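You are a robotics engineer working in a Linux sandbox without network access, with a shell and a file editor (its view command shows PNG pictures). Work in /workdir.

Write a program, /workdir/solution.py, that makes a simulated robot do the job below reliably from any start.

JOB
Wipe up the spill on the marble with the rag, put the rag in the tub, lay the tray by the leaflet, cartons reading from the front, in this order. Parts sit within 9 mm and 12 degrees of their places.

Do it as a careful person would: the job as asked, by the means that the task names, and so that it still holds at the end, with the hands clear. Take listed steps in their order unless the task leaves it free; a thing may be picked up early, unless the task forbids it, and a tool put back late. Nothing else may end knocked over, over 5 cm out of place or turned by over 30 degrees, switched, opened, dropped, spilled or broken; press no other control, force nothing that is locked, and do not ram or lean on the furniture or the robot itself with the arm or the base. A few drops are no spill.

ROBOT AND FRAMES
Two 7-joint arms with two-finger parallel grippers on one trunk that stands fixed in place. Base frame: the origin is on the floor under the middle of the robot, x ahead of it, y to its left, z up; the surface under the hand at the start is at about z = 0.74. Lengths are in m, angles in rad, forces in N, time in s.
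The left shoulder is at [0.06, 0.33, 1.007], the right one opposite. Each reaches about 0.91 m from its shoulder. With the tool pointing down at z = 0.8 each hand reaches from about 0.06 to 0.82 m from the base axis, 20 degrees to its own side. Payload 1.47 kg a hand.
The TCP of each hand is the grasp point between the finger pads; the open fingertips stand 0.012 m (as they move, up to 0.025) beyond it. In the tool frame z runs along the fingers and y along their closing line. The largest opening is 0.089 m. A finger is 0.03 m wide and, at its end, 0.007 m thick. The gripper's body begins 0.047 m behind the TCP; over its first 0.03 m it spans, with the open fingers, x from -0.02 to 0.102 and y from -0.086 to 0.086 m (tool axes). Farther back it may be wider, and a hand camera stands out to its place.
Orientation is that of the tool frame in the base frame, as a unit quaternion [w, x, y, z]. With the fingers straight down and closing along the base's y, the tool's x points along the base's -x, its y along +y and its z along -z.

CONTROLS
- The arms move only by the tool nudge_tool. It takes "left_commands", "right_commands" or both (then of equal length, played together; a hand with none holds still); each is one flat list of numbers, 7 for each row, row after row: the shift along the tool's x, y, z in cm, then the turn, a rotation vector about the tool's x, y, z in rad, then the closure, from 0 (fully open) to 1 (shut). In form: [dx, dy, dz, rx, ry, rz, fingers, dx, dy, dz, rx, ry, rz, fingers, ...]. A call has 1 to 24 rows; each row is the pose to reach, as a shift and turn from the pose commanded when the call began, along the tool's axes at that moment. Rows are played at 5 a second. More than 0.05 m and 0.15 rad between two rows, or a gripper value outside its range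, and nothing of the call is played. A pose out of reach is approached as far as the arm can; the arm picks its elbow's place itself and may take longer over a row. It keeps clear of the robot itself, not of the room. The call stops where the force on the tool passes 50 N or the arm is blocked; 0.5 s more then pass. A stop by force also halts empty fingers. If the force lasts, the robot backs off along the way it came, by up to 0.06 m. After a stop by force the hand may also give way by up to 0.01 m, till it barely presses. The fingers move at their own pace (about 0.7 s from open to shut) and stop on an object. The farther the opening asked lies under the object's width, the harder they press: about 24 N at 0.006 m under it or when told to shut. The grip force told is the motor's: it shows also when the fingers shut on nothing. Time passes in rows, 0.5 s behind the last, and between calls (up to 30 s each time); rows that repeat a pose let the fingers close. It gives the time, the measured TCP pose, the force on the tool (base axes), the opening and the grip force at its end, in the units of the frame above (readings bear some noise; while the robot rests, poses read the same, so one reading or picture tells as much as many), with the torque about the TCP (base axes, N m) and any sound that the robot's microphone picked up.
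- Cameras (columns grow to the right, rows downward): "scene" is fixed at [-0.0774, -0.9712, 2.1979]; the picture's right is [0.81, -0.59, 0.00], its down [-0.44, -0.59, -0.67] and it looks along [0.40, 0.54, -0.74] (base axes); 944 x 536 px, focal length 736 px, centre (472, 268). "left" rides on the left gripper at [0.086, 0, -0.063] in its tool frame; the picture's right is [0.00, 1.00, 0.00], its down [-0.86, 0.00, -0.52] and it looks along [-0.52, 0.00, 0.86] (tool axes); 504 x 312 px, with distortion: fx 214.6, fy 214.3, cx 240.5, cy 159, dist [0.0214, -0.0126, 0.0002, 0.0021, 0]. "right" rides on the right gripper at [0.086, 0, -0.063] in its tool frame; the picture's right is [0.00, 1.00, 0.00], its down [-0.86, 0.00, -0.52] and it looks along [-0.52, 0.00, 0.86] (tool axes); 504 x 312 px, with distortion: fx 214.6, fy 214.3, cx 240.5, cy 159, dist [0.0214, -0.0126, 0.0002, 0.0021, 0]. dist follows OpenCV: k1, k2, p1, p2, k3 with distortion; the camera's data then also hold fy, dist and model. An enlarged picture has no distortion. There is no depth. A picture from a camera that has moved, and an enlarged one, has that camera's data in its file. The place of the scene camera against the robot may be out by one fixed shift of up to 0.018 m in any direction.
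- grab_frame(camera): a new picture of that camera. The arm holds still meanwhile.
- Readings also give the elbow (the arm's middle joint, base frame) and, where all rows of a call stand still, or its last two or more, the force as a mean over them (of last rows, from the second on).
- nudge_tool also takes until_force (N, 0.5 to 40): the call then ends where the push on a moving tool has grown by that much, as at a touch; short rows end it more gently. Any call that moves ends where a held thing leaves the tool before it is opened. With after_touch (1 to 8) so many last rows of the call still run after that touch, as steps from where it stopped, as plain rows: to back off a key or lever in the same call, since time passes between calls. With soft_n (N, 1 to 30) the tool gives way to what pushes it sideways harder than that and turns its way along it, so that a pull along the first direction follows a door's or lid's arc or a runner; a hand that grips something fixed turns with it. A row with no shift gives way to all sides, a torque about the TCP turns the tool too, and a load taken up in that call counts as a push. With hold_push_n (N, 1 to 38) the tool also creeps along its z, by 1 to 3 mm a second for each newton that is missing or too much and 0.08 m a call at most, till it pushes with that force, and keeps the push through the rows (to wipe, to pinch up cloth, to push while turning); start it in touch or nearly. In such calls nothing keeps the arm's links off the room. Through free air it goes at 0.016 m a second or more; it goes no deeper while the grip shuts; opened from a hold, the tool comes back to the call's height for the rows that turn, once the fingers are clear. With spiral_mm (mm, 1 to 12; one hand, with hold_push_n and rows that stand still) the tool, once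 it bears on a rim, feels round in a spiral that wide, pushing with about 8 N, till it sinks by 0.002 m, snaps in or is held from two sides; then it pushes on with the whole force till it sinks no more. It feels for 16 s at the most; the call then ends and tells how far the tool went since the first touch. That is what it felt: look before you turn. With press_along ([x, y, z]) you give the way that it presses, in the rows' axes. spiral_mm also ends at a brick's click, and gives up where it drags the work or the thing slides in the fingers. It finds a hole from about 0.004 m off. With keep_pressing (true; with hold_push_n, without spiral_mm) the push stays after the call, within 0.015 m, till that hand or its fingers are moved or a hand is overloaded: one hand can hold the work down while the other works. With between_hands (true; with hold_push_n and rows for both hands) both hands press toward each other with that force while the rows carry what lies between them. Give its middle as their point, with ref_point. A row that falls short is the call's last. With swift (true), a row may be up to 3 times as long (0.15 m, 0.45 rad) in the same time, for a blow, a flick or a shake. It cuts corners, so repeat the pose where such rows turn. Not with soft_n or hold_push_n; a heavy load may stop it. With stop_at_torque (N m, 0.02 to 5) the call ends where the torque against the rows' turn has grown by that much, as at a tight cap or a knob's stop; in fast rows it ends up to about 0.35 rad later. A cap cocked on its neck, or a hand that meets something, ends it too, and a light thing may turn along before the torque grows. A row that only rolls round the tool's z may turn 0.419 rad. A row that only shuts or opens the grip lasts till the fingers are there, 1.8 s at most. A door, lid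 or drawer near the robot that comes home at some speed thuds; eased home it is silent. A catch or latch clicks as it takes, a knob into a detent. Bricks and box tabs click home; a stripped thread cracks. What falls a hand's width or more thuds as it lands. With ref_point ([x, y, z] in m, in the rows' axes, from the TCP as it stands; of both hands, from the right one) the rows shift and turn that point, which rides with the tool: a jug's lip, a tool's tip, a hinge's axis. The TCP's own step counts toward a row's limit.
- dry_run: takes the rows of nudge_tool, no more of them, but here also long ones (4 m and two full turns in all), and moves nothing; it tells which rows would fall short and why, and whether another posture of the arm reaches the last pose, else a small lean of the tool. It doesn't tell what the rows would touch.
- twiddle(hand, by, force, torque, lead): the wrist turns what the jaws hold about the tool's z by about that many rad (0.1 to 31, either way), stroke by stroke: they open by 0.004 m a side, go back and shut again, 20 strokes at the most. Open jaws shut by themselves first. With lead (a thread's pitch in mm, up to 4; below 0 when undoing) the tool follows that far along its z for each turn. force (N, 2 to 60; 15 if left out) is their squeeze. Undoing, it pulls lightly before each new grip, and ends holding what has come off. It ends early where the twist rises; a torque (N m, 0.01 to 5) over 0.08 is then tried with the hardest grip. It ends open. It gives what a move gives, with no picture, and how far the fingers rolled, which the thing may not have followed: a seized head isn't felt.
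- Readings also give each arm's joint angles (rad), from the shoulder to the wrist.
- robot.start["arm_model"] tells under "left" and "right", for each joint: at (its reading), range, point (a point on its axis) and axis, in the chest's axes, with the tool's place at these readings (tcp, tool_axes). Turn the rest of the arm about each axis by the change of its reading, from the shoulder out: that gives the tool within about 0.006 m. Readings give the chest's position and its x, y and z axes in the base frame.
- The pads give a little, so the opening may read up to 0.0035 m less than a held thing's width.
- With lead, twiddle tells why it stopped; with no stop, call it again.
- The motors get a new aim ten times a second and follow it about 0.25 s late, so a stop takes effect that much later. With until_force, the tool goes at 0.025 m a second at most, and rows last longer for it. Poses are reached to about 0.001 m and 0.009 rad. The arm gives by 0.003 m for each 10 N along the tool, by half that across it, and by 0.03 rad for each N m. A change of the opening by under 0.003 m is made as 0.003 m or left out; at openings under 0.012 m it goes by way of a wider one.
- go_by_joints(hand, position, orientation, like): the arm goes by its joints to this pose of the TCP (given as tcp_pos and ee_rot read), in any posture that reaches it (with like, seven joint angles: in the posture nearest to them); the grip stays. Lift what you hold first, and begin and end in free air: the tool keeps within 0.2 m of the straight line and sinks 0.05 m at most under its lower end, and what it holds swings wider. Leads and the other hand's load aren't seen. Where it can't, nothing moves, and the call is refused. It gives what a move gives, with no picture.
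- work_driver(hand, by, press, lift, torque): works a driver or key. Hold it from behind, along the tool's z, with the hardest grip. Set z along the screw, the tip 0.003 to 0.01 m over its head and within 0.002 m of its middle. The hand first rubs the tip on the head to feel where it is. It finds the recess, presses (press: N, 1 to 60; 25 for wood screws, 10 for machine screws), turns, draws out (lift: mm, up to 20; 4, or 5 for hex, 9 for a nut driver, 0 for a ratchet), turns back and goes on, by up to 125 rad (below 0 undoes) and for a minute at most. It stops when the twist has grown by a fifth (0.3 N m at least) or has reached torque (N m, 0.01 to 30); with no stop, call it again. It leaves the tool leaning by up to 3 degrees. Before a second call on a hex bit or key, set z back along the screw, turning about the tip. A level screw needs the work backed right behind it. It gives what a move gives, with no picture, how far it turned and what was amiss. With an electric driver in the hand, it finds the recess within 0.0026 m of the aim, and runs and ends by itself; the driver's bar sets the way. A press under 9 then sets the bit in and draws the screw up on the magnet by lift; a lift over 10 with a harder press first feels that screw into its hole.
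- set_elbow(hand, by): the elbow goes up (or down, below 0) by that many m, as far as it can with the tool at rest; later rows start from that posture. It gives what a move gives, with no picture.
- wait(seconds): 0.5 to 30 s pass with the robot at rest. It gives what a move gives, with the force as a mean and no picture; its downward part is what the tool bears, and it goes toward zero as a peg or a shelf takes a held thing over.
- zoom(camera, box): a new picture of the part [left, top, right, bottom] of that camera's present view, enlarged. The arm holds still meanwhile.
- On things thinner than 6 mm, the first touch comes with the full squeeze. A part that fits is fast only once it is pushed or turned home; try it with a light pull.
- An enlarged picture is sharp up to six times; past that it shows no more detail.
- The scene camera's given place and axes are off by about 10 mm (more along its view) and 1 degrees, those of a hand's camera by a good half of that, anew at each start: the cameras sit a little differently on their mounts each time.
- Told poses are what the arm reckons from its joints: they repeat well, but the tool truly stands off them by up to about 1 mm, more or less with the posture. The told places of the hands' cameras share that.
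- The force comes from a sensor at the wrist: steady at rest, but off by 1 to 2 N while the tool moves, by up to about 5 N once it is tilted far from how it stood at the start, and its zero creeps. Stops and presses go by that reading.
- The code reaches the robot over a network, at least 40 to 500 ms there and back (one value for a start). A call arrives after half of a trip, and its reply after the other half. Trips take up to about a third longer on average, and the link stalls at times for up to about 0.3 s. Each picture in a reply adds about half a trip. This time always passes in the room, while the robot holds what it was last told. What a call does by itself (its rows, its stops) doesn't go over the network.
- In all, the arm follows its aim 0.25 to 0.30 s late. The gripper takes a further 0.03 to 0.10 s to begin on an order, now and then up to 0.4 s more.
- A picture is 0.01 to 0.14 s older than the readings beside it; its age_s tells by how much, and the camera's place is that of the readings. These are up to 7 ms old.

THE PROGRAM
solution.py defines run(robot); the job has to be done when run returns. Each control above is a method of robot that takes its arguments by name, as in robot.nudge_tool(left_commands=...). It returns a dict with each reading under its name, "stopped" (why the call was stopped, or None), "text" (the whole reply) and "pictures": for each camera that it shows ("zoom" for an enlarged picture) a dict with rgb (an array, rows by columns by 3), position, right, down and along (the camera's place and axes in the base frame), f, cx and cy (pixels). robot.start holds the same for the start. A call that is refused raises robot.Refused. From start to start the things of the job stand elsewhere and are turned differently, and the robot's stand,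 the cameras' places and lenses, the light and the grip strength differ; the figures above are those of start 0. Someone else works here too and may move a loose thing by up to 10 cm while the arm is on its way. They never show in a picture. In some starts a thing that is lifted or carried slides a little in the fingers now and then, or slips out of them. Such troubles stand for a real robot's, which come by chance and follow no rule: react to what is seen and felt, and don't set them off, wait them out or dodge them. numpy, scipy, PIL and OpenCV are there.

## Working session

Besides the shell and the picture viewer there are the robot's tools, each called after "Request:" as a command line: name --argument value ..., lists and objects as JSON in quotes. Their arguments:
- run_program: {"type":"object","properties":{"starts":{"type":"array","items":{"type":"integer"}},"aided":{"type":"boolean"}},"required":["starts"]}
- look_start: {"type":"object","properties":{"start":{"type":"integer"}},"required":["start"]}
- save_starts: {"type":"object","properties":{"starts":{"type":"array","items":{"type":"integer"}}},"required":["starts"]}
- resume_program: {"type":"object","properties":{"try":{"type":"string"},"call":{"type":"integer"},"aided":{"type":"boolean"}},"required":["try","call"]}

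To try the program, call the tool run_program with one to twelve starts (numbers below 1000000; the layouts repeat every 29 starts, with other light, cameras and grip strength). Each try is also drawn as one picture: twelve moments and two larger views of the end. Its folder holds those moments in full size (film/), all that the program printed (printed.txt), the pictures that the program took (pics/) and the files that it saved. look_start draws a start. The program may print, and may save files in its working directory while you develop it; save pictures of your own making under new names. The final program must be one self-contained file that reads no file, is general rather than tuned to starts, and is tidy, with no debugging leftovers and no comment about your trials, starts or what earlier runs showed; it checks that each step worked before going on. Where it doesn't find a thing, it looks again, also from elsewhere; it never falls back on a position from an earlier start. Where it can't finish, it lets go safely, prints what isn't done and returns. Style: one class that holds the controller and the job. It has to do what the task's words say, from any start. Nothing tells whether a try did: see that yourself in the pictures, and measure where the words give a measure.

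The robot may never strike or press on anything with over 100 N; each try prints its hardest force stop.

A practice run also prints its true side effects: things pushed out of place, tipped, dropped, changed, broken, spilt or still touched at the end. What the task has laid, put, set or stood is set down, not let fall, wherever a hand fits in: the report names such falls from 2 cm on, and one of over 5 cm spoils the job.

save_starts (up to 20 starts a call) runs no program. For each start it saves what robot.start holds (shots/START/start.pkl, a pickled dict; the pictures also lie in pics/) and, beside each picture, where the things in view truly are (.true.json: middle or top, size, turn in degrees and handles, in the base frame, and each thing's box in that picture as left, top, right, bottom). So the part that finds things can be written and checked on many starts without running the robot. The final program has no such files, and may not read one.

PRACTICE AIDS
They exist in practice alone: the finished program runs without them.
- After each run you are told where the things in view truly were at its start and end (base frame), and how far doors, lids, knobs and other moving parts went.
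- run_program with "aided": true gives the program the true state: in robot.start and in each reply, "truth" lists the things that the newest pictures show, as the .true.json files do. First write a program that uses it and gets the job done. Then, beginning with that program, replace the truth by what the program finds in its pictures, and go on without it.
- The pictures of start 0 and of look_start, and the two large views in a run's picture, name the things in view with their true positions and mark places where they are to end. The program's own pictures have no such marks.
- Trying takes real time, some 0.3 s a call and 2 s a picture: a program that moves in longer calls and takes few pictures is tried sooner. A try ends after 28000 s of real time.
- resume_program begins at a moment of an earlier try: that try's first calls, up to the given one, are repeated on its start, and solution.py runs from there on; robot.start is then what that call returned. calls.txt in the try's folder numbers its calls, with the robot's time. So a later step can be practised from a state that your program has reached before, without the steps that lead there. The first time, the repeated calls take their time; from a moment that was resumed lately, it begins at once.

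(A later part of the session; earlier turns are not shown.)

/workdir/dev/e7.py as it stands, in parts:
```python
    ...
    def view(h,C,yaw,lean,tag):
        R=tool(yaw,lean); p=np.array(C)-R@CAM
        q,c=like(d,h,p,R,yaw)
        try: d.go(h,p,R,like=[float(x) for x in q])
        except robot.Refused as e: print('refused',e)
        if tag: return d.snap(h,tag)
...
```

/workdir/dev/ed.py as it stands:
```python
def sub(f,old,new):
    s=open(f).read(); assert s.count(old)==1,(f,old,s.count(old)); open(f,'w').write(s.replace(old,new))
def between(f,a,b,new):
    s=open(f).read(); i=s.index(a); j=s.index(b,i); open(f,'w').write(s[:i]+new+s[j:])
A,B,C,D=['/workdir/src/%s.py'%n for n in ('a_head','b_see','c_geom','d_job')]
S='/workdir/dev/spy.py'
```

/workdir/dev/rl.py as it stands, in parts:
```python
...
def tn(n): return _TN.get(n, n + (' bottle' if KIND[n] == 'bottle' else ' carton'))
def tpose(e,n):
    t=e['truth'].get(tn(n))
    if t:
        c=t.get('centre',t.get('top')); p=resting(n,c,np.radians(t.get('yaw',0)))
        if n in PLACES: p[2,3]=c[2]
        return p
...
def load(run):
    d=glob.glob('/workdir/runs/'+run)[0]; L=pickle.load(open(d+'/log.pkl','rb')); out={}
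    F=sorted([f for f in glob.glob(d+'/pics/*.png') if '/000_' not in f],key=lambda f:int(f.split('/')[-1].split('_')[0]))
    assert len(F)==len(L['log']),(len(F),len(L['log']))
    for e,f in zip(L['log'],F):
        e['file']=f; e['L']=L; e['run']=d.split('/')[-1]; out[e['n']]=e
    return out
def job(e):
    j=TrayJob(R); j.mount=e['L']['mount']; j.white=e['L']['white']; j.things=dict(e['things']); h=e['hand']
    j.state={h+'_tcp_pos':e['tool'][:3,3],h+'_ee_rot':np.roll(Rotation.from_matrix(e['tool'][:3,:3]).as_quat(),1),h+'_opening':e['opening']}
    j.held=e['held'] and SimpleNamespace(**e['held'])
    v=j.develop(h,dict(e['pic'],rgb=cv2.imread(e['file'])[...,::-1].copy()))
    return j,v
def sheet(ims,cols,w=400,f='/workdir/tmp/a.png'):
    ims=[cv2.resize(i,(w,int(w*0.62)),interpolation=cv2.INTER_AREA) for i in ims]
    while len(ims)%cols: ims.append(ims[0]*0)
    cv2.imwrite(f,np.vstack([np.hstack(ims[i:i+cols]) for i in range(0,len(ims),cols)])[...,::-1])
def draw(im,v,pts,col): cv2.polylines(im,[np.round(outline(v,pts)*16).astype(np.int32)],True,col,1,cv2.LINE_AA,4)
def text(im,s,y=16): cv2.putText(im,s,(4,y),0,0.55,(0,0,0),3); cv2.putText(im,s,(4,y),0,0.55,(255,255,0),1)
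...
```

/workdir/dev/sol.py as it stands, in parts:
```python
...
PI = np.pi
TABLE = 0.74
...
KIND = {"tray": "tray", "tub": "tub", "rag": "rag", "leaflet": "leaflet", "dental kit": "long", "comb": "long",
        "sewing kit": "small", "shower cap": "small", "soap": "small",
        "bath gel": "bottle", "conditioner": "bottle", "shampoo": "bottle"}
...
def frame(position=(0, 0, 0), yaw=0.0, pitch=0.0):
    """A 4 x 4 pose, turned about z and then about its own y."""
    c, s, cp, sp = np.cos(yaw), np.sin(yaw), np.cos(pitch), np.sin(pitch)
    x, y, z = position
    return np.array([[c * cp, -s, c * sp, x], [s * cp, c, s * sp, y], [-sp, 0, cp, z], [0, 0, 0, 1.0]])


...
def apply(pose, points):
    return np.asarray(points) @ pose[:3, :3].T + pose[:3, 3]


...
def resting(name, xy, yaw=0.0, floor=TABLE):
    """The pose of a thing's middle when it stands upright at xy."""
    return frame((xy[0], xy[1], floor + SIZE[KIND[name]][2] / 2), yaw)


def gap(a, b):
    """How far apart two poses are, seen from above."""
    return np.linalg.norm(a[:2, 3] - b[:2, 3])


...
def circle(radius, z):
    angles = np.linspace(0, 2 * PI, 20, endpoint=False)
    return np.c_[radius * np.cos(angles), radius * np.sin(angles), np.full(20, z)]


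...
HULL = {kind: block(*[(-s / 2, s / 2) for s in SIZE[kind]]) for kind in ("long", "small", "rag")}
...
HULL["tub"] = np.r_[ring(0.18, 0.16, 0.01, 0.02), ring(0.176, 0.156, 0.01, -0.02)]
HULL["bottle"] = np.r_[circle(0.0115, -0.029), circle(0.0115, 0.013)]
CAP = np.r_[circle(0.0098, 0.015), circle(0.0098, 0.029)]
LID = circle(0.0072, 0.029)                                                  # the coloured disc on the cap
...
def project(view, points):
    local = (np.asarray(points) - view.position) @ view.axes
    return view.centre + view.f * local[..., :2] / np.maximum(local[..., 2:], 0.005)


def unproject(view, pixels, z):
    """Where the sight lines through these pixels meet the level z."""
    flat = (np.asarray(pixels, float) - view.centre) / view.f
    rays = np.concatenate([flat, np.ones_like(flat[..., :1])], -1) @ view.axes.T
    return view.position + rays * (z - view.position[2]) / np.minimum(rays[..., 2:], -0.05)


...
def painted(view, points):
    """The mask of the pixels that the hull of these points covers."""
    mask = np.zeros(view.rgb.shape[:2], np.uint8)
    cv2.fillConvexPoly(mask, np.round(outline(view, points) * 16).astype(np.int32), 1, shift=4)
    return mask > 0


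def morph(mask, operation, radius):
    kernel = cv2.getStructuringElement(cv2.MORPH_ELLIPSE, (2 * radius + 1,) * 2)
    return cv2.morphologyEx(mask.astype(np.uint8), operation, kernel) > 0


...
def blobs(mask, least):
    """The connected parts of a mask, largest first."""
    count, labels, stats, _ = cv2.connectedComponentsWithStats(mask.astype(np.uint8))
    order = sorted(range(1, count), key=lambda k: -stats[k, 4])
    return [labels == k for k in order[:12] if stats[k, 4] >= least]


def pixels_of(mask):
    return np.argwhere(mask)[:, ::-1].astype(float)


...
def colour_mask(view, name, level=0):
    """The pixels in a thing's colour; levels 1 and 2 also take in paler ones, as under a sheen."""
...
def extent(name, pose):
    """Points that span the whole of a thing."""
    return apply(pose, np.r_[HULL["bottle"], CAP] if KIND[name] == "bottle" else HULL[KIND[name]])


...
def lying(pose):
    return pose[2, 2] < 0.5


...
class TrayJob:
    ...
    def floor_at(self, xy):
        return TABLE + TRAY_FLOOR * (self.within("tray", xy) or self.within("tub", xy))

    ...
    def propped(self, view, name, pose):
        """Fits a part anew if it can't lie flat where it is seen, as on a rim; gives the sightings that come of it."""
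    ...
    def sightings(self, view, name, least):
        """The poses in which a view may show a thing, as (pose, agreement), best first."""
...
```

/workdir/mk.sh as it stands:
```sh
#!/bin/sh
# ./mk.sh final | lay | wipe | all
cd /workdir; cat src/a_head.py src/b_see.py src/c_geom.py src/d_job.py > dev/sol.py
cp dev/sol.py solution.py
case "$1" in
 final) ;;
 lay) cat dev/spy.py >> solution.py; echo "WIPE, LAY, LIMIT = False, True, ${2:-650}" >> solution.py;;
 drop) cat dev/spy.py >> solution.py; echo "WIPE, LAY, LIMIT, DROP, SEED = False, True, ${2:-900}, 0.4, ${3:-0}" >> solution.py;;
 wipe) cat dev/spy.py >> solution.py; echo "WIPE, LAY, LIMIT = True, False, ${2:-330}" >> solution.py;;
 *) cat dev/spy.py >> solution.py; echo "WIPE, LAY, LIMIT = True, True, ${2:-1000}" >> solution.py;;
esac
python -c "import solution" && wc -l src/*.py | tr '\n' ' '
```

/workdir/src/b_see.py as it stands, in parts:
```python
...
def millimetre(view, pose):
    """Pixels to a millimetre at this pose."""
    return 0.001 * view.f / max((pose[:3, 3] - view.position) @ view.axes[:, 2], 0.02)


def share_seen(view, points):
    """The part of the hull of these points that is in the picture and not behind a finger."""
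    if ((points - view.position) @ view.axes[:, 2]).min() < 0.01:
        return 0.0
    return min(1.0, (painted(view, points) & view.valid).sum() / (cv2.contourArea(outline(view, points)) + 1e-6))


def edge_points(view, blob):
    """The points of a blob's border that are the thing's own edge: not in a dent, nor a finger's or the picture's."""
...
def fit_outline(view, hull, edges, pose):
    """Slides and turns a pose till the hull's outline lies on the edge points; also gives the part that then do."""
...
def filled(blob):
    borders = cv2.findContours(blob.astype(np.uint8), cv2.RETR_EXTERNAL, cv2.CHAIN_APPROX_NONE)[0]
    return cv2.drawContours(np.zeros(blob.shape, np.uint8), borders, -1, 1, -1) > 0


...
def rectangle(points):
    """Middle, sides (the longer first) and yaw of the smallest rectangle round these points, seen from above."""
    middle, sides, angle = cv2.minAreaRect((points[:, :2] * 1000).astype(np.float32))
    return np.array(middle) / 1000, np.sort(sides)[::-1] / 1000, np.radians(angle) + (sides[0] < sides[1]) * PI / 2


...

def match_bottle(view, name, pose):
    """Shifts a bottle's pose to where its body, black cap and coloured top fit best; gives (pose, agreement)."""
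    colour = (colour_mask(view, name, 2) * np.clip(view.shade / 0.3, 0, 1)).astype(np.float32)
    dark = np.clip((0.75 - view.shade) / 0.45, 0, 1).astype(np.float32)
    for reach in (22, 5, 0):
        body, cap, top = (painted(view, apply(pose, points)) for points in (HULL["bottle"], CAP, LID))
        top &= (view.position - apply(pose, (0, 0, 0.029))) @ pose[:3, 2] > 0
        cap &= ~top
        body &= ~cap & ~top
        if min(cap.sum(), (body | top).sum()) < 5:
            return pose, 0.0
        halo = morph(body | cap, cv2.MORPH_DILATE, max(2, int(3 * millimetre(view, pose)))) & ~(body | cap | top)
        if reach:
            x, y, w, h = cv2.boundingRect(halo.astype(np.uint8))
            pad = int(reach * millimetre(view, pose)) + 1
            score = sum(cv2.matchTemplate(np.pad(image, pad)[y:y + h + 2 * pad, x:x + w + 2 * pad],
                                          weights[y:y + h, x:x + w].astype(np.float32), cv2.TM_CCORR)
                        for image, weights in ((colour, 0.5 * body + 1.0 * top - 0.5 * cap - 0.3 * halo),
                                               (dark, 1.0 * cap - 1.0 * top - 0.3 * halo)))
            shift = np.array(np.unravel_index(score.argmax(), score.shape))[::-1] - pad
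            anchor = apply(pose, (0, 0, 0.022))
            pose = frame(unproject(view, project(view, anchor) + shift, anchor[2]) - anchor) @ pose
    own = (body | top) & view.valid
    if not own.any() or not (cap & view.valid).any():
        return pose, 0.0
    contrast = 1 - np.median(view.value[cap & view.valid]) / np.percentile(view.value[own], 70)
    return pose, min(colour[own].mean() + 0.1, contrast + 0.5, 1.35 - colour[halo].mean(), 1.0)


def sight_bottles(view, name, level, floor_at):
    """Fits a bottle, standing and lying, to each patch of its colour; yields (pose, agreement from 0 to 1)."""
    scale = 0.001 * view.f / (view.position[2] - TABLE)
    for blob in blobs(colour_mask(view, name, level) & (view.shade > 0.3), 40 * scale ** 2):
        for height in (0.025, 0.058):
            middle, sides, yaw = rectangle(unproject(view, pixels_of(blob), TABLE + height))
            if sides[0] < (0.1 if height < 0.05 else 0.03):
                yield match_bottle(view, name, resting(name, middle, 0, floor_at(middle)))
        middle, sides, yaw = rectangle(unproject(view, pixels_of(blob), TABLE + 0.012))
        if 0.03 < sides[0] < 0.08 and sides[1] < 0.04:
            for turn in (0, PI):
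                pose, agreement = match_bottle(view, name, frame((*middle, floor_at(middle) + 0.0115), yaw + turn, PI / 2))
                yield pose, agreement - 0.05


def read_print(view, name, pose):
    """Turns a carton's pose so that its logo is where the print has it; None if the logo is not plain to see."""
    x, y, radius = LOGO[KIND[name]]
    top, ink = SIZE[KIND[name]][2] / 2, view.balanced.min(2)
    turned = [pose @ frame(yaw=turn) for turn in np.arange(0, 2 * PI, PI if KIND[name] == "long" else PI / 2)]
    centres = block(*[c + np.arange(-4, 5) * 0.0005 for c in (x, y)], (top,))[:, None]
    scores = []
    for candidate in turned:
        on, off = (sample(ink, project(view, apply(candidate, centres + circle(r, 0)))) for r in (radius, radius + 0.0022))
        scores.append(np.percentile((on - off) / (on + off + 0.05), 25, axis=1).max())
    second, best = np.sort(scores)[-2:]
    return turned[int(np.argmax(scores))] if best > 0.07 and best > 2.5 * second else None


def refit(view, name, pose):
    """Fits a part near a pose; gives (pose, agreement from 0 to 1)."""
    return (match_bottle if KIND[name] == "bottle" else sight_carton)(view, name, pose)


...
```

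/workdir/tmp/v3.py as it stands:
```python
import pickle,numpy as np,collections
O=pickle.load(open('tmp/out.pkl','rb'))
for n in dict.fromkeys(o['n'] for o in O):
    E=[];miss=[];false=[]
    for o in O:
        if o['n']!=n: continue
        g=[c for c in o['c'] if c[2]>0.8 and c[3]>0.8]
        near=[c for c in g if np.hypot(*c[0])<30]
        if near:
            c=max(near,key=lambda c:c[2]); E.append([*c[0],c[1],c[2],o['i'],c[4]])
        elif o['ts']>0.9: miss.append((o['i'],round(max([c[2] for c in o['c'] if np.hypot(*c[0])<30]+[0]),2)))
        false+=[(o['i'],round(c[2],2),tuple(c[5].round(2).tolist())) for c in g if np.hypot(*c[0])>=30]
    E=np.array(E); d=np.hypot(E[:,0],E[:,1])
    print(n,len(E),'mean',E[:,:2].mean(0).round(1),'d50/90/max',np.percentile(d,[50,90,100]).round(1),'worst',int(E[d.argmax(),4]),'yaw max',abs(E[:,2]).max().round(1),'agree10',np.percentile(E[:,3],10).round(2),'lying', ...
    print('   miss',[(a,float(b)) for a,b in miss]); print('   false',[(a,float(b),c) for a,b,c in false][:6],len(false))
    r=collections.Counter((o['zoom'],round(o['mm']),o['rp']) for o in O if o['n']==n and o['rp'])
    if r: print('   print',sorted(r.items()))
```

View /workdir/tmp/a.png

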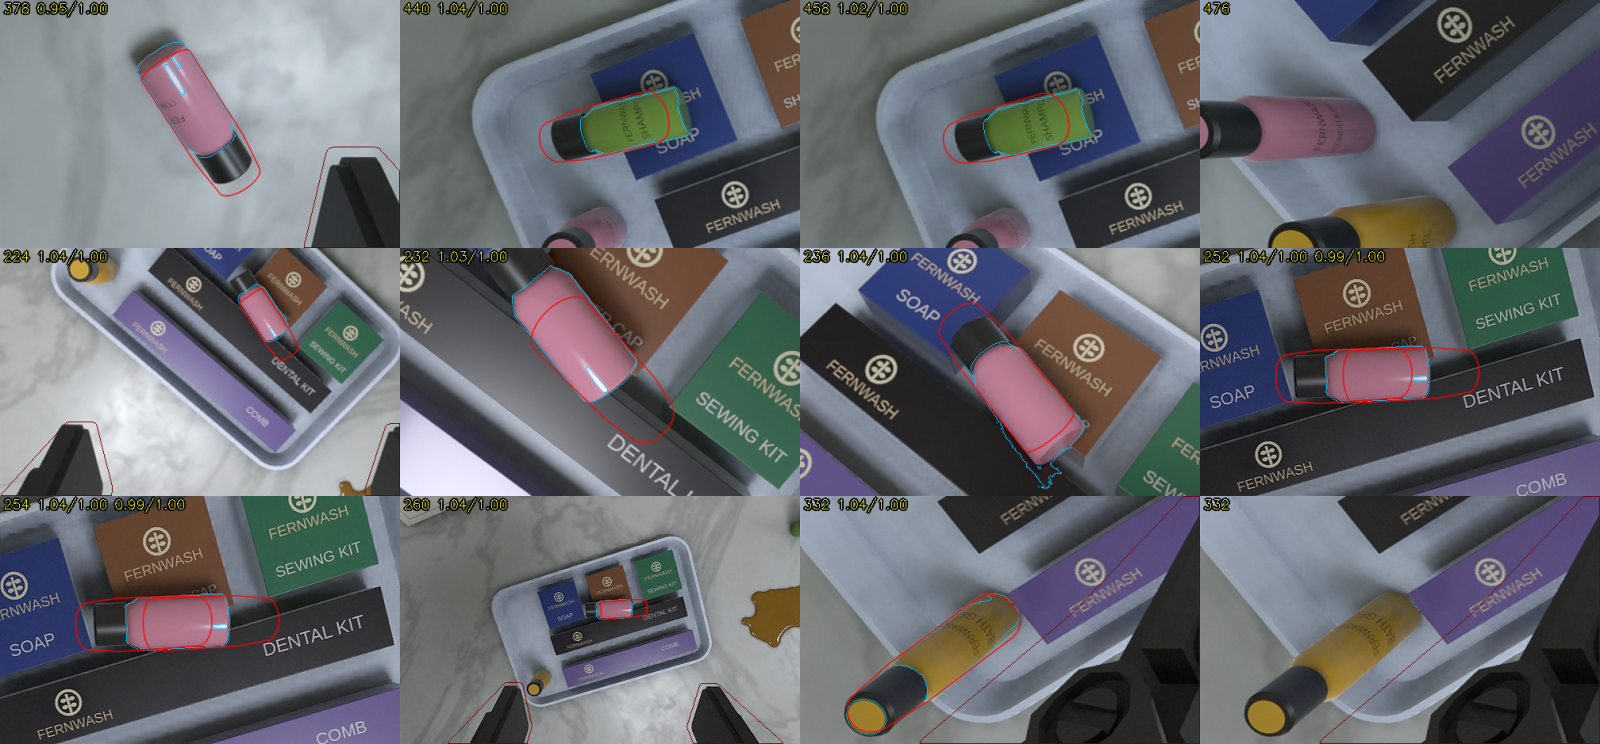

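```bash
cd /workdir && PYTHONPATH=dev python - <<'E'
from ed import *
sub(A,'''HULL["bottle"] = np.r_[circle(0.0115, -0.029), circle(0.0115, 0.013)]
CAP = np.r_[circle(0.0098, 0.015), circle(0.0098, 0.029)]''','''HULL["bottle"] = np.r_[circle(0.0115, -0.029), circle(0.0115, 0.01), circle(0.008, 0.0155)]
CAP = np.r_[circle(0.0096, 0.0155), circle(0.0096, 0.029)]''')
between(B,'def match_bottle','def sight_bottles','''def bottle_masks(view, pose):
    """The pixels of a bottle's body, of its black cap and of the coloured disc on that."""
    body, cap, top = (painted(view, apply(pose, points)) for points in (HULL["bottle"], CAP, LID))
    height = apply(np.linalg.inv(pose), view.position)[2]
    top &= height > 0.029
    cap &= ~(top if height > 0.0155 else body)
    return body & ~cap & ~top, cap, top


def cap_contrast(view, cap, coloured):
    if min((cap & view.valid).sum(), (coloured & view.valid).sum()) < 3:
        return -1.0
    return 1 - np.median(view.value[cap & view.valid]) / np.percentile(view.value[coloured & view.valid], 70)


def match_standing(view, name, pose):
    """Shifts a standing bottle to where its body, black cap and coloured top fit best; gives (pose, agreement)."""
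    colour = (colour_mask(view, name, 2) * np.clip(view.shade / 0.3, 0, 1)).astype(np.float32)
    dark = np.clip((0.75 - view.shade) / 0.45, 0, 1).astype(np.float32)
    for reach in (22, 5, 0):
        body, cap, top = bottle_masks(view, pose)
        if min((cap & view.valid).sum(), ((body | top) & view.valid).sum()) < 3:
            return pose, 0.0
        halo = morph(body | cap, cv2.MORPH_DILATE, max(2, int(3 * millimetre(view, pose)))) & ~(body | cap | top)
        if reach:
            x, y, w, h = cv2.boundingRect(halo.astype(np.uint8))
            pad = int(reach * millimetre(view, pose)) + 1
            score = sum(cv2.matchTemplate(np.pad(image, pad)[y:y + h + 2 * pad, x:x + w + 2 * pad],
                                          weights[y:y + h, x:x + w].astype(np.float32), cv2.TM_CCORR)
                        for image, weights in ((colour, 0.5 * body + 1.0 * top - 0.5 * cap - 0.3 * halo),
                                               (dark, 1.0 * cap - 1.0 * top - 0.3 * halo)))
            shift = np.array(np.unravel_index(score.argmax(), score.shape))[::-1] - pad
            anchor = apply(pose, (0, 0, 0.022))
            pose = frame(unproject(view, project(view, anchor) + shift, anchor[2]) - anchor) @ pose
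    lid = colour[top & view.valid].mean() + 0.4 if (top & view.valid).sum() > 20 else 1.0
    return pose, min(colour[(body | top) & view.valid].mean() + 0.1, cap_contrast(view, cap, body | top) + 0.5,
                     1.35 - colour[halo].mean(), lid, 1.0)


def match_lying(view, name, pose):
    """Fits a lying bottle's body to the patch of its colour; gives (pose, agreement)."""
    near = painted(view, apply(pose, HULL["bottle"] * (2, 2, 1.5)))
    tipped, best = frame(pitch=PI / 2), (pose, 0.0)
    for blob in blobs(colour_mask(view, name, 1) & (view.shade > 0.2) & near, 30)[:1]:
        blob, edges = filled(blob), edge_points(view, blob)
        if len(edges) >= 12:
            level, on_edge = fit_outline(view, apply(tipped, HULL["bottle"]), edges, pose @ tipped.T)
            body, cap, _ = bottle_masks(view, level @ tipped)
            overlap = (body & blob).sum() / ((body & view.valid) | blob).sum()
            best = level @ tipped, overlap, on_edge, cap_contrast(view, cap, body)
    return best


''')
E
./mk.sh final; cat > tmp/ly.py <<'E'
import sys; sys.path.insert(0,'dev')
from rl import *
B=['bath gel','conditioner','shampoo']; ims=[]
for run in sorted(glob.glob('runs/018_*')):
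    E=load(run.split('/')[-1])
    for n,e in E.items():
        if e['hand'] not in e['L']['white']: continue
        v=None
        for b in B:
            t=e['truth'].get(tn(b))
            if not t or (e['held'] and e['held']['name']==b) or t['tilt']<45: continue
            P=tpose(e,b)
            if v is None: j,v=job(e)
            if share_seen(v,extent(b,P))<0.97 or millimetre(v,P)<0.6: continue
            bl=blobs(colour_mask(v,b,0)&(v.shade>0.3)&painted(v,apply(P,HULL['bottle']*(3.5,3.5,1))),30)
            if not bl: print(run,n,'no blob'); continue
            m,s,yaw=rectangle(unproject(v,pixels_of(bl[0]),P[2,3]))
            r=[]
            for turn in (0,PI):
                p=frame((*m,P[2,3]),yaw+turn,PI/2)@frame((0,0,0.007))
                f=match_lying(v,b,p); r.append((1000*gap(f[0],P),*f[1:]))
            r.sort()
            print(run[9:],n,b[:4],'%.1f'%millimetre(v,P),t['tilt'],*[np.round(x,2) for x in r], '<<<' if r[1][3]>0.4 else '')
E
python tmp/ly.py
```

```text
  241 src/a_head.py   320 src/b_see.py   246 src/c_geom.py   805 src/d_job.py  1612 total start14 378 sham 0.7 90 [1.22 0.86 1.   0.65] [13.08  0.84  0.99 -0.06] 
start14 379 sham 1.0 90 [0.79 0.89 1.   0.71] [13.41  0.87  0.97 -0.08] 
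start14 380 sham 1.9 90 [0.29 0.91 1.   0.73] [14.3   0.9   0.94 -0.06] 
start14 381 sham 1.9 90 [0.48 0.93 1.   0.73] [14.28  0.91  0.93 -0.06] 
start14 383 sham 2.8 90 [0.45 0.92 1.   0.73] [14.54  0.92  0.92 -0.06] 
start14 384 sham 2.8 90 [0.43 0.92 1.   0.73] [14.53  0.92  0.93 -0.06] 
start14 387 sham 2.8 90 [0.45 0.92 1.   0.73] [14.57  0.91  0.91 -0.06] 
start14 389 sham 1.2 90 [4.53 0.74 0.75 0.62] [24.05  0.78  0.76 -0.1 ] 
start14 392 sham 1.5 90 [0.58 0.79 0.82 0.62] [18.76  0.52  0.81  0.35] 
start15 339 cond 0.7 90 [0.96 0.87 1.   0.67] [14.13  0.91  1.    0.03] 
start15 340 cond 2.6 90 [0.82 0.94 0.91 0.81] [15.62  0.91  0.94 -0.02] 
start15 341 cond 0.9 90 [0.66 0.9  1.   0.74] [14.57  0.91  1.    0.02] 
start15 346 cond 2.6 90 [0.76 0.94 0.91 0.81] [15.7   0.91  0.96  0.  ] 
start15 348 cond 2.6 90 [0.8  0.94 0.91 0.81] [15.7   0.91  0.94 -0.02] 
start15 350 cond 0.8 90 [2.4  0.79 0.8  0.68] [20.01  0.84  0.86 -0.14] 
start15 353 cond 1.2 90 [5.48 0.71 0.72 0.68] [25.    0.79  0.73 -0.03] 
start15 356 cond 1.5 90 [3.06 0.83 0.85 0.76] [15.95  0.53  0.82 -0.6 ] 
start15 377 cond 0.8 90 [0.72 0.93 1.   0.55] [14.53  0.88  1.    0.42] <<<
start15 378 cond 3.1 90 [0.29 0.97 1.   0.7 ] [15.09  0.9   0.97  0.49] <<<
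start15 381 cond 1.2 90 [0.67 0.91 0.86 0.77] [18.08  0.78  0.86  0.09] 
start15 384 cond 1.4 90 [2.32 0.86 0.92 0.67] [16.67  0.56  0.92 -0.59] 
start15 439 sham 0.7 91 [3.35 0.88 1.   0.54] [11.69  0.84  1.    0.24] 
start15 440 sham 2.8 91 [1.55 0.89 0.97 0.77] [13.7   0.9   0.92  0.24] 
start15 441 sham 0.9 91 [2.88 0.89 1.   0.69] [12.33  0.87  0.95  0.24] 
start15 442 sham 1.9 91 [1.7  0.89 0.96 0.78] [13.48  0.91  0.9   0.26] 
start15 446 sham 2.7 91 [1.41 0.89 0.97 0.76] [13.82  0.91  0.92  0.24] 
start15 449 sham 2.8 91 [1.36 0.89 0.97 0.78] [13.92  0.91  0.93  0.24] 
start15 451 sham 0.9 91 [2.06 0.93 1.   0.72] [12.35  0.91  0.98  0.11] 
start15 452 sham 3.0 91 [1.39 0.95 1.   0.76] [13.29  0.92  0.94  0.11] 
start15 454 sham 1.0 91 [1.91 0.82 0.87 0.65] [21.96  0.83  0.85  0.65] <<<
start15 456 sham 0.7 91 [2.96 0.88 1.   0.6 ] [12.18  0.83  1.    0.25] 
start15 457 sham 0.9 91 [2.62 0.9  1.   0.7 ] [12.5   0.87  0.97  0.24] 
start15 458 sham 2.8 91 [1.44 0.9  0.97 0.77] [13.96  0.9   0.93  0.24] 
start15 460 sham 1.1 91 [2.37 0.81 0.87 0.62] [22.28  0.83  0.85  0.64] <<<
start15 463 sham 1.3 91 [3.3  0.82 0.91 0.65] [22.4   0.78  0.91 -0.08] 
start15 475 sham 0.8 90 [0.88 0.92 1.   0.54] [14.61  0.92  1.    0.08] 
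start15 477 sham 3.2 90 [1.08 0.96 1.   0.72] [14.93  0.95  0.97  0.12] 
start15 479 sham 1.2 90 [1.04 0.9  0.88 0.7 ] [17.55  0.73  0.88 -0.33] 
start15 482 sham 1.5 90 [1.58 0.84 0.88 0.62] [17.58  0.54  0.85 -0.79] 
start18 222 cond 0.7 89 [2.05 0.83 0.76 0.77] [14.76  0.84  0.7   0.78] <<<
start18 223 cond 1.5 89 [0.81 0.91 0.97 0.8 ] [13.87  0.91  0.78  0.77] <<<
start18 224 cond 1.5 89 [0.93 0.92 0.97 0.81] [13.64  0.9   0.8   0.76] <<<
start18 225 cond 2.6 89 [1.09 0.96 1.   0.81] [13.42  0.95  0.97  0.78] <<<
start18 226 cond 2.6 89 [1.08 0.95 1.   0.83] [13.42  0.94  0.96  0.79] <<<
start18 229 cond 2.9 89 [1.14 0.96 1.   0.82] [13.36  0.95  0.98  0.78] <<<
start18 231 cond 0.9 89 [1.33 0.89 0.87 0.79] [14.5   0.88  0.79  0.71] <<<
start18 232 cond 3.7 89 [1.49 0.98 1.   0.82] [12.97  0.95  0.97  0.72] <<<
start18 233 cond 2.8 89 [1.38 0.97 1.   0.83] [13.28  0.94  0.96  0.74] <<<
start18 235 cond 1.0 89 [2.21 0.88 0.76 0.78] [12.89  0.82  0.74  0.69] <<<
start18 236 cond 3.3 89 [3.47 0.92 0.81 0.82] [12.34  0.86  0.78  0.55] <<<
start18 237 cond 2.9 89 [3.46 0.93 0.8  0.82] [12.14  0.86  0.78  0.56] <<<
start18 239 cond 0.9 89 [2.83 0.85 0.62 0.8 ] [13.4   0.82  0.73  0.82] <<<
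start18 240 cond 3.2 89 [3.06 0.96 0.93 0.82] [12.57  0.88  0.91  0.81] <<<
start18 243 cond 1.0 89 [1.9  0.91 0.9  0.75] [12.73  0.9   0.85  0.57] <<<
start18 244 cond 3.5 89 [2.34 0.98 1.   0.79] [12.13  0.95  0.94  0.54] <<<
start18 249 cond 1.2 89 [0.99 0.89 0.94 0.83] [19.34  0.8   0.94  0.54] <<<
start18 251 cond 0.7 89 [0.86 0.92 0.98 0.8 ] [14.85  0.88  0.87  0.77] <<<
start18 252 cond 2.8 89 [0.85 0.98 1.   0.83] [13.51  0.95  0.96  0.78] <<<
start18 253 cond 1.0 89 [1.05 0.93 0.98 0.82] [14.36  0.91  0.87  0.77] <<<
start18 254 cond 2.8 89 [0.85 0.98 1.   0.82] [13.5   0.95  0.95  0.77] <<<
start18 256 cond 1.0 89 [1.45 0.94 0.88 0.8 ] [15.73  0.82  0.86  0.64] <<<
start18 258 cond 0.7 89 [1.21 0.9  0.93 0.81] [15.36  0.87  0.84  0.77] <<<
start18 259 cond 2.8 89 [0.85 0.98 1.   0.82] [13.38  0.95  0.95  0.78] <<<
start18 260 cond 1.0 89 [1.21 0.93 0.96 0.82] [14.5   0.9   0.87  0.77] <<<
start18 261 cond 2.8 89 [0.86 0.98 1.   0.82] [13.37  0.95  0.96  0.78] <<<
start18 263 cond 1.2 89 [1.71 0.9  0.9  0.82] [19.99  0.81  0.9   0.6 ] <<<
start18 266 cond 1.5 89 [2.19 0.91 0.95 0.78] [16.82  0.59  0.95 -1.25] 
start2 199 bath 0.7 89 [1.22 0.94 1.   0.6 ] [15.6   0.88  1.    0.66] <<<
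start2 200 bath 3.0 89 [2.09 0.95 1.   0.72] [16.6   0.92  0.95  0.7 ] <<<
start2 202 bath 0.8 89 [4.58 0.89 1.   0.81] [18.96  0.89  0.92  0.87] <<<
start2 203 bath 1.6 89 [4.62 0.94 1.   0.82] [18.21  0.93  0.95  0.88] <<<
start2 204 bath 1.5 89 [4.58 0.95 1.   0.82] [18.27  0.93  0.93  0.88] <<<
start2 208 bath 3.0 89 [4.77 0.95 1.   0.82] [18.43  0.94  0.97  0.88] <<<
start2 211 bath 1.4 89 [6.47 0.85 0.77 0.8 ] [25.53  0.85  0.75  0.83] <<<
start2 214 bath 1.8 89 [3.66 0.88 0.89 0.67] [2.261e+01 5.700e-01 8.500e-01 1.000e-02] 
start3 213 bath 0.7 90 [3.66 0.91 0.88 0.67] [18.32  0.87  0.84  0.84] <<<
start3 214 bath 2.9 90 [2.63 0.96 1.   0.78] [16.51  0.93  0.91  0.85] <<<
start3 215 bath 1.7 90 [2.85 0.95 1.   0.77] [16.63  0.91  0.91  0.85] <<<
start3 216 bath 1.8 90 [2.73 0.96 1.   0.77] [16.48  0.92  0.9   0.86] <<<
start3 220 bath 2.9 90 [2.66 0.96 1.   0.79] [16.54  0.93  0.91  0.85] <<<
start3 223 bath 1.3 90 [5.32 0.84 0.71 0.79] [24.3   0.84  0.72  0.62] <<<
start3 226 bath 1.7 90 [6.07 0.84 0.96 0.68] [25.02  0.68  0.96  0.69] <<<
start3 276 cond 0.7 89 [1.53 0.83 0.7  0.74] [15.53  0.81  0.67  0.58] <<<
start3 277 cond 2.9 89 [1.99 0.94 1.   0.78] [14.71  0.92  0.93  0.62] <<<
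start3 278 cond 1.7 89 [2.2  0.92 0.9  0.78] [14.85  0.9   0.75  0.61] <<<
start3 279 cond 1.8 89 [1.82 0.92 0.98 0.78] [14.67  0.9   0.74  0.61] <<<
start3 280 cond 2.7 89 [1.96 0.94 1.   0.78] [14.66  0.92  0.94  0.62] <<<
start3 284 cond 2.9 89 [2.03 0.94 1.   0.78] [14.72  0.92  0.94  0.62] <<<
start3 289 cond 1.3 89 [0.24 0.91 0.89 0.79] [18.33  0.78  0.82  0.5 ] <<<
start3 292 cond 1.6 89 [2.5  0.88 0.94 0.67] [16.52  0.57  0.93 -0.51] 
start3 344 sham 0.7 90 [1.   0.87 1.   0.73] [14.21  0.9   1.    0.07] 
start3 345 sham 2.7 90 [1.39 0.9  0.87 0.75] [15.55  0.88  0.95 -0.03] 
start3 346 sham 1.5 90 [0.76 0.89 1.   0.74] [1.483e+01 8.900e-01 9.800e-01 1.000e-02] 
start3 350 sham 2.5 90 [0.86 0.9  0.97 0.75] [15.35  0.89  0.95 -0.02] 
start3 352 sham 2.7 90 [1.99 0.88 0.91 0.74] [15.8   0.9   0.94 -0.07] 
start3 353 sham 2.7 90 [1.38 0.9  0.89 0.75] [15.52  0.88  0.96 -0.04] 
start3 356 sham 1.0 90 [0.87 0.83 0.98 0.79] [15.22  0.86  1.   -0.25] 
start3 359 sham 1.5 90 [2.73 0.78 0.85 0.74] [17.37  0.85  0.89 -0.23] 
start3 371 sham 0.9 90 [1.15 0.94 1.   0.56] [13.18  0.92  1.    0.03] 
start3 372 sham 3.5 90 [0.71 0.97 1.   0.72] [13.39  0.95  0.96  0.04] 
start3 374 sham 1.3 90 [0.92 0.9  0.83 0.7 ] [22.32  0.8   0.73 -0.14] 
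start3 377 sham 1.6 90 [0.41 0.86 0.91 0.65] [18.84  0.6   0.91 -0.36] 
```

```bash
cd /workdir && PYTHONPATH=dev python - <<'E'
from ed import *
between(B,'def match_lying','def read_print','''def match_lying(view, name, pose):
    """Fits a lying bottle's body to the patch of its colour; gives (pose, agreement)."""
    near = painted(view, apply(pose, HULL["bottle"] * (2, 2, 1.5)))
    for blob in blobs(colour_mask(view, name, 1) & (view.shade > 0.2) & near, 30)[:1]:
        blob, edges, tipped = filled(blob), edge_points(view, blob), frame(pitch=PI / 2)
        if len(edges) >= 12:
            level, on_edge = fit_outline(view, apply(tipped, HULL["bottle"]), edges, pose @ tipped.T)
            body, cap, _ = bottle_masks(view, level @ tipped)
            overlap = (body & blob).sum() / ((body & view.valid) | blob).sum()
            return level @ tipped, 0.75 * overlap + 0.25 * on_edge - max(0.0, 0.5 - cap_contrast(view, cap, body))
    return pose, 0.0


def sight_bottles(view, name, level, floor_at):
    """Fits a bottle, standing or else lying, to each patch of its colour; yields (pose, agreement from 0 to 1)."""
    scale = 0.001 * view.f / (view.position[2] - TABLE)
    for blob in blobs(colour_mask(view, name, level) & (view.shade > 0.3), 40 * scale ** 2):
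        fits = []
        for height, longest in ((0.025, 0.1), (0.058, 0.03)):
            middle, sides, yaw = rectangle(unproject(view, pixels_of(blob), TABLE + height))
            if sides[0] < longest:
                fits.append(match_standing(view, name, resting(name, middle, 0, floor_at(middle))))
        middle, sides, yaw = rectangle(unproject(view, pixels_of(blob), TABLE + 0.012))
        if 0.03 < sides[0] < 0.08 and sides[1] < 0.04 and all(agreement < 0.88 for _, agreement in fits):
            fits += [match_lying(view, name, frame((*middle, floor_at(middle) + 0.0115), yaw + turn, PI / 2) @ frame((0, 0, 0.007)))
                     for turn in (0, PI)]
        yield from fits


''')
sub(B,'''    return (match_bottle if KIND[name] == "bottle" else sight_carton)(view, name, pose)''','''    return (sight_carton if KIND[name] != "bottle" else match_lying if lying(pose) else match_standing)(view, name, pose)''')
E
./mk.sh final; python tmp/bo.py 018_* 017_* | sed 's/np.float64//g'; python tmp/v2.py bottle && python tmp/v3.py
```

```text
  241 src/a_head.py   320 src/b_see.py   246 src/c_geom.py   805 src/d_job.py  1612 total standing 217 accepted 216 wrong kind []
  err [1.1 2.4 3.5 4.3] bad [('018_start2', 270, 'cond', 4)]
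  low []
lying 68 accepted 64 wrong kind [('018_start18', 252, 'cond'), ('018_start18', 253, 'cond'), ('018_start18', 254, 'cond'), ('018_start18', 260, 'cond')]
  err [ 1.9 12.1 16.4 18.6] bad [('018_start15', 440, 'sham', 7), ('018_start15', 441, 'sham', 7), ('018_start15', 442, 'sham', 7), ('018_start15', 446, 'sham', 7), ('018_start15', 449, 'sham', 7), ('018_start15', 458, 'sham', 7), ('018_start18', 224, 'cond', 14), ('018_start18', 225, 'cond', 14), ('018_start18', 226, 'cond', 14), ('018_start18', 237, 'cond', 12), ('018_start18', 243, 'cond', 12), ('018_start18', 244, 'cond', 12), ('018_start18', 252, 'cond', 9), ('018_start18', 253, 'cond', 10), ('018_start18', 254, 'cond', 9), ('018_start18', 260, 'cond', 10), ('018_start2', 202, 'bath', 19), ('018_start2', 203, 'bath', 4), ('018_start2', 204, 'bath', 4), ('018_start2', 208, 'bath', 5), ('018_start3', 279, 'cond', 15)]
  low [('start0', 85, 'cond', 0.74, (2.7)), ('start0', 86, 'cond', 0.7, (2.7)), ('start15', 350, 'cond', 0.8, (0.8)), ('start18', 239, 'cond', 0.84, (0.9))]
37.4654335975647
30.97023105621338
bath gel 58 mean [ 2.  -0.3] d50/90/max [3.  5.4 8.7] worst 114 yaw max 0.0 agree10 0.91 lying []
   miss [(67, 0.7699999809265137), (135, 0.6899999976158142)]
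   false [] 0
conditioner 52 mean [ 1.5 -0.3] d50/90/max [2.8 5.8 7.6] worst 29 yaw max 0.0 agree10 0.89 lying []
   miss [(16, 0.7900000214576721), (33, 0.7900000214576721), (38, 0.800000011920929), (67, 0.7099999785423279), (89, 0.7200000286102295), (101, 0.699999988079071), (165, 0.75)]
   false [] 0
shampoo 56 mean [ 1.7 -0.5] d50/90/max [2.7 5.3 7.1] worst 131 yaw max 0.0 agree10 0.85 lying []
   miss [(50, 0.7200000286102295), (63, 0.800000011920929), (67, 0.6899999976158142), (84, 0.5600000023841858), (118, 0.7799999713897705), (135, 0.7400000095367432), (153, 0.7900000214576721), (157, 0.699999988079071)]
   false [] 0
```

```bash
cd /workdir && cat > tmp/det.py <<'E'
import sys; sys.path.insert(0,'dev')
from rl import *
ims=[]
for a in sys.argv[1:]:
    run,name,ns=a.split(':'); E=load(run); b=[k for k in KIND if k.startswith(name)][0]
    for n in ns.split(','):
        e=E[int(n)]; j,v=job(e); P=tpose(e,b); im=v.rgb.copy()
        print(run,n,'true',P[:3,3].round(3),e['truth'][tn(b)]['tilt'])
        for lv in range(3):
            for p,ag in sight_bottles(v,b,lv,j.floor_at):
                if ag>0.3:
                    pr=j.propped(v,b,p)
                    print('   lv',lv,'L' if lying(p) else 'S','%.3f err %.1f z %.3f'%(ag,1000*gap(p,P),p[2,3]),['%.3f err %.1f z %.3f tilt %.0f'%(a2,1000*gap(q,P),q[2,3],np.degrees(np.arccos(q[2,2]))) for q,a2 in pr])
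        for p,ag in j.sightings(v,b,0.1)[:1]:
            for pts in (HULL['bottle'],CAP,LID): draw(im,v,apply(p,pts),(255,0,0))
        text(im,n); ims.append(im)
sheet(ims,4)
E
python tmp/det.py 018_start18:cond:225,244,252 018_start3:cond:279 018_start2:bath:202,208 018_start15:sham:440 017_start0:cond:85
```

```text
018_start18 225 true [0.655 0.083 0.772] 89
   lv 0 S 0.594 err 17.4 z 0.772 []
   lv 0 L 0.795 err 1.9 z 0.754 ['1.008 err 1.1 z 0.772 tilt 90']
   lv 0 L 0.806 err 17.1 z 0.754 ['0.960 err 13.6 z 0.773 tilt 121']
   lv 1 S 0.597 err 17.4 z 0.772 []
   lv 1 L 0.796 err 1.9 z 0.754 ['1.008 err 1.1 z 0.772 tilt 90']
   lv 1 L 0.805 err 17.1 z 0.754 ['0.960 err 13.6 z 0.773 tilt 121']
   lv 2 S 0.596 err 17.5 z 0.772 []
   lv 2 L 0.795 err 1.9 z 0.754 ['1.008 err 1.1 z 0.772 tilt 90']
   lv 2 L 0.806 err 17.1 z 0.754 ['0.960 err 13.6 z 0.773 tilt 121']
018_start18 244 true [0.655 0.083 0.772] 89
   lv 0 S 0.694 err 22.9 z 0.772 ['0.753 err 24.6 z 0.790 tilt 0']
   lv 0 L 0.753 err 5.2 z 0.754 ['1.022 err 2.3 z 0.772 tilt 90']
   lv 0 L 0.778 err 13.3 z 0.754 ['0.986 err 12.1 z 0.772 tilt 90']
   lv 1 S 0.698 err 22.6 z 0.772 ['0.754 err 24.5 z 0.790 tilt 0']
   lv 1 L 0.753 err 5.2 z 0.754 ['1.022 err 2.3 z 0.772 tilt 90']
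   lv 1 L 0.778 err 13.3 z 0.754 ['0.986 err 12.1 z 0.772 tilt 90']
   lv 2 S 0.696 err 22.8 z 0.772 ['0.755 err 24.5 z 0.790 tilt 0']
   lv 2 L 0.753 err 5.2 z 0.754 ['1.022 err 2.3 z 0.772 tilt 90']
   lv 2 L 0.778 err 13.3 z 0.754 ['0.986 err 12.1 z 0.772 tilt 90']
018_start18 252 true [0.655 0.083 0.772] 89
   lv 0 S 0.622 err 19.5 z 0.772 []
   lv 0 L 0.883 err 0.7 z 0.754 ['0.878 err 9.2 z 0.790 tilt 0']
   lv 0 L 0.859 err 16.2 z 0.754 ['0.976 err 14.8 z 0.767 tilt 113']
   lv 1 S 0.622 err 19.4 z 0.772 []
   lv 1 L 0.885 err 1.8 z 0.754 ['0.892 err 9.3 z 0.790 tilt 0']
   lv 1 L 0.859 err 16.2 z 0.754 ['0.976 err 14.8 z 0.767 tilt 113']
   lv 2 S 0.618 err 19.3 z 0.772 []
   lv 2 L 0.882 err 0.7 z 0.754 ['0.879 err 9.2 z 0.790 tilt 0']
   lv 2 L 0.859 err 16.2 z 0.754 ['0.976 err 14.8 z 0.767 tilt 113']
018_start3 279 true [0.594 0.049 0.772] 89
   lv 0 S 0.679 err 24.3 z 0.772 []
   lv 0 L 0.751 err 15.2 z 0.754 ['0.917 err 14.8 z 0.772 tilt 90']
   lv 0 L 0.749 err 3.3 z 0.754 ['0.980 err 1.8 z 0.772 tilt 90']
   lv 1 S 0.677 err 24.3 z 0.772 []
   lv 1 L 0.751 err 15.2 z 0.754 ['0.917 err 14.8 z 0.772 tilt 90']
   lv 1 L 0.749 err 3.3 z 0.754 ['0.980 err 1.8 z 0.772 tilt 90']
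   lv 2 S 0.630 err 4.8 z 0.772 ['0.714 err 3.8 z 0.790 tilt 0']
   lv 2 L 0.751 err 15.2 z 0.754 ['0.917 err 14.8 z 0.772 tilt 90']
   lv 2 L 0.748 err 3.3 z 0.754 ['0.980 err 1.8 z 0.772 tilt 90']
018_start2 202 true [0.543 0.134 0.772] 89
   lv 0 S 0.400 err 39.9 z 0.772 ['0.440 err 40.1 z 0.772 tilt 0']
   lv 0 L 0.835 err 13.0 z 0.754 ['0.964 err 4.3 z 0.773 tilt 90']
   lv 0 L 0.845 err 26.7 z 0.754 ['0.939 err 18.6 z 0.773 tilt 88']
   lv 1 S 0.415 err 25.5 z 0.772 []
   lv 1 L 0.834 err 13.0 z 0.754 ['0.964 err 4.3 z 0.773 tilt 90']
   lv 1 L 0.845 err 26.7 z 0.754 ['0.939 err 18.6 z 0.773 tilt 88']
   lv 2 S 0.419 err 25.2 z 0.772 []
   lv 2 L 0.834 err 13.0 z 0.754 ['0.964 err 4.3 z 0.773 tilt 90']
   lv 2 L 0.846 err 26.7 z 0.754 ['0.939 err 18.6 z 0.773 tilt 88']
018_start2 208 true [0.543 0.134 0.772] 89
   lv 0 S 0.400 err 39.2 z 0.772 ['0.440 err 39.3 z 0.772 tilt 0']
   lv 0 L 0.922 err 13.8 z 0.754 ['1.000 err 4.5 z 0.772 tilt 90']
   lv 0 L 0.872 err 25.9 z 0.754 ['0.990 err 17.9 z 0.773 tilt 88']
   lv 1 S 0.400 err 39.3 z 0.772 ['0.440 err 39.4 z 0.772 tilt 0']
   lv 1 L 0.922 err 13.8 z 0.754 ['1.000 err 4.5 z 0.772 tilt 90']
   lv 1 L 0.872 err 25.9 z 0.754 ['0.990 err 17.9 z 0.773 tilt 88']
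   lv 2 S 0.400 err 39.3 z 0.772 ['0.440 err 39.4 z 0.772 tilt 0']
   lv 2 L 0.922 err 13.8 z 0.754 ['1.000 err 4.5 z 0.772 tilt 90']
   lv 2 L 0.872 err 25.9 z 0.754 ['0.990 err 17.9 z 0.773 tilt 88']
018_start15 440 true [0.636 0.209 0.772] 91
   lv 0 S 0.657 err 2.7 z 0.772 []
   lv 0 L 0.965 err 7.0 z 0.754 ['0.939 err 1.7 z 0.773 tilt 121']
   lv 0 L 0.673 err 8.4 z 0.754 ['0.680 err 13.9 z 0.772 tilt 90']
   lv 1 S 0.656 err 2.5 z 0.772 []
   lv 1 L 0.965 err 7.0 z 0.754 ['0.939 err 1.7 z 0.773 tilt 121']
   lv 1 L 0.673 err 8.4 z 0.754 ['0.680 err 13.9 z 0.772 tilt 90']
   lv 2 S 0.655 err 2.4 z 0.772 []
   lv 2 L 0.965 err 7.0 z 0.754 ['0.939 err 1.7 z 0.773 tilt 121']
   lv 2 L 0.673 err 8.4 z 0.754 ['0.680 err 13.9 z 0.772 tilt 90']
017_start0 85 true [ 0.506 -0.145  0.752] 90
   lv 0 S 0.400 err 6.6 z 0.769 []
   lv 0 L 0.743 err 5.1 z 0.751 []
   lv 1 S 0.400 err 7.3 z 0.769 []
   lv 1 L 0.742 err 5.1 z 0.751 []
   lv 2 S 0.400 err 7.0 z 0.769 []
   lv 2 L 0.743 err 5.1 z 0.751 []
   lv 2 S 0.310 err 34.1 z 0.769 []
   lv 2 S 0.308 err 34.3 z 0.769 []
```

View /workdir/tmp/a.png

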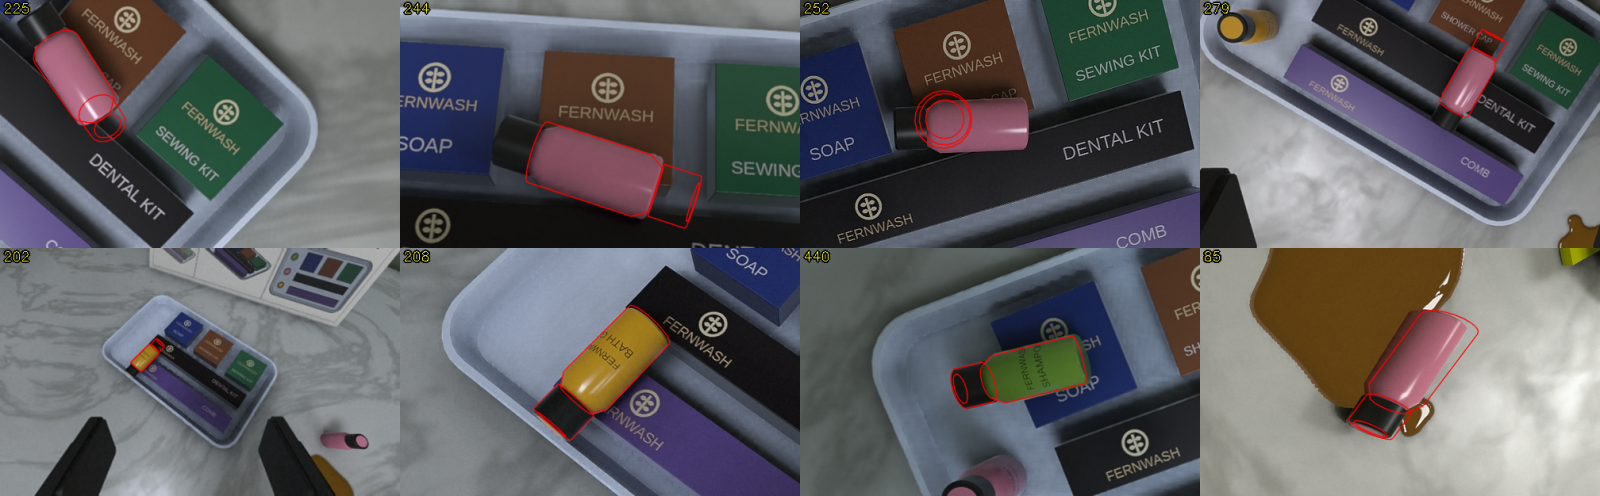

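```bash
cd /workdir && python - <<'E'
import sys; sys.path.insert(0,'dev')
from rl import *
E=load('017_start0'); e=E[85]; j,v=job(e); ims=[v.rgb.copy()]
for lv in (0,1): ims.append(((colour_mask(v,'conditioner',lv)&(v.shade>0.2))[...,None]*v.rgb).astype(np.uint8))
sheet(ims,3,504)
E
```

```text
(no output)
```

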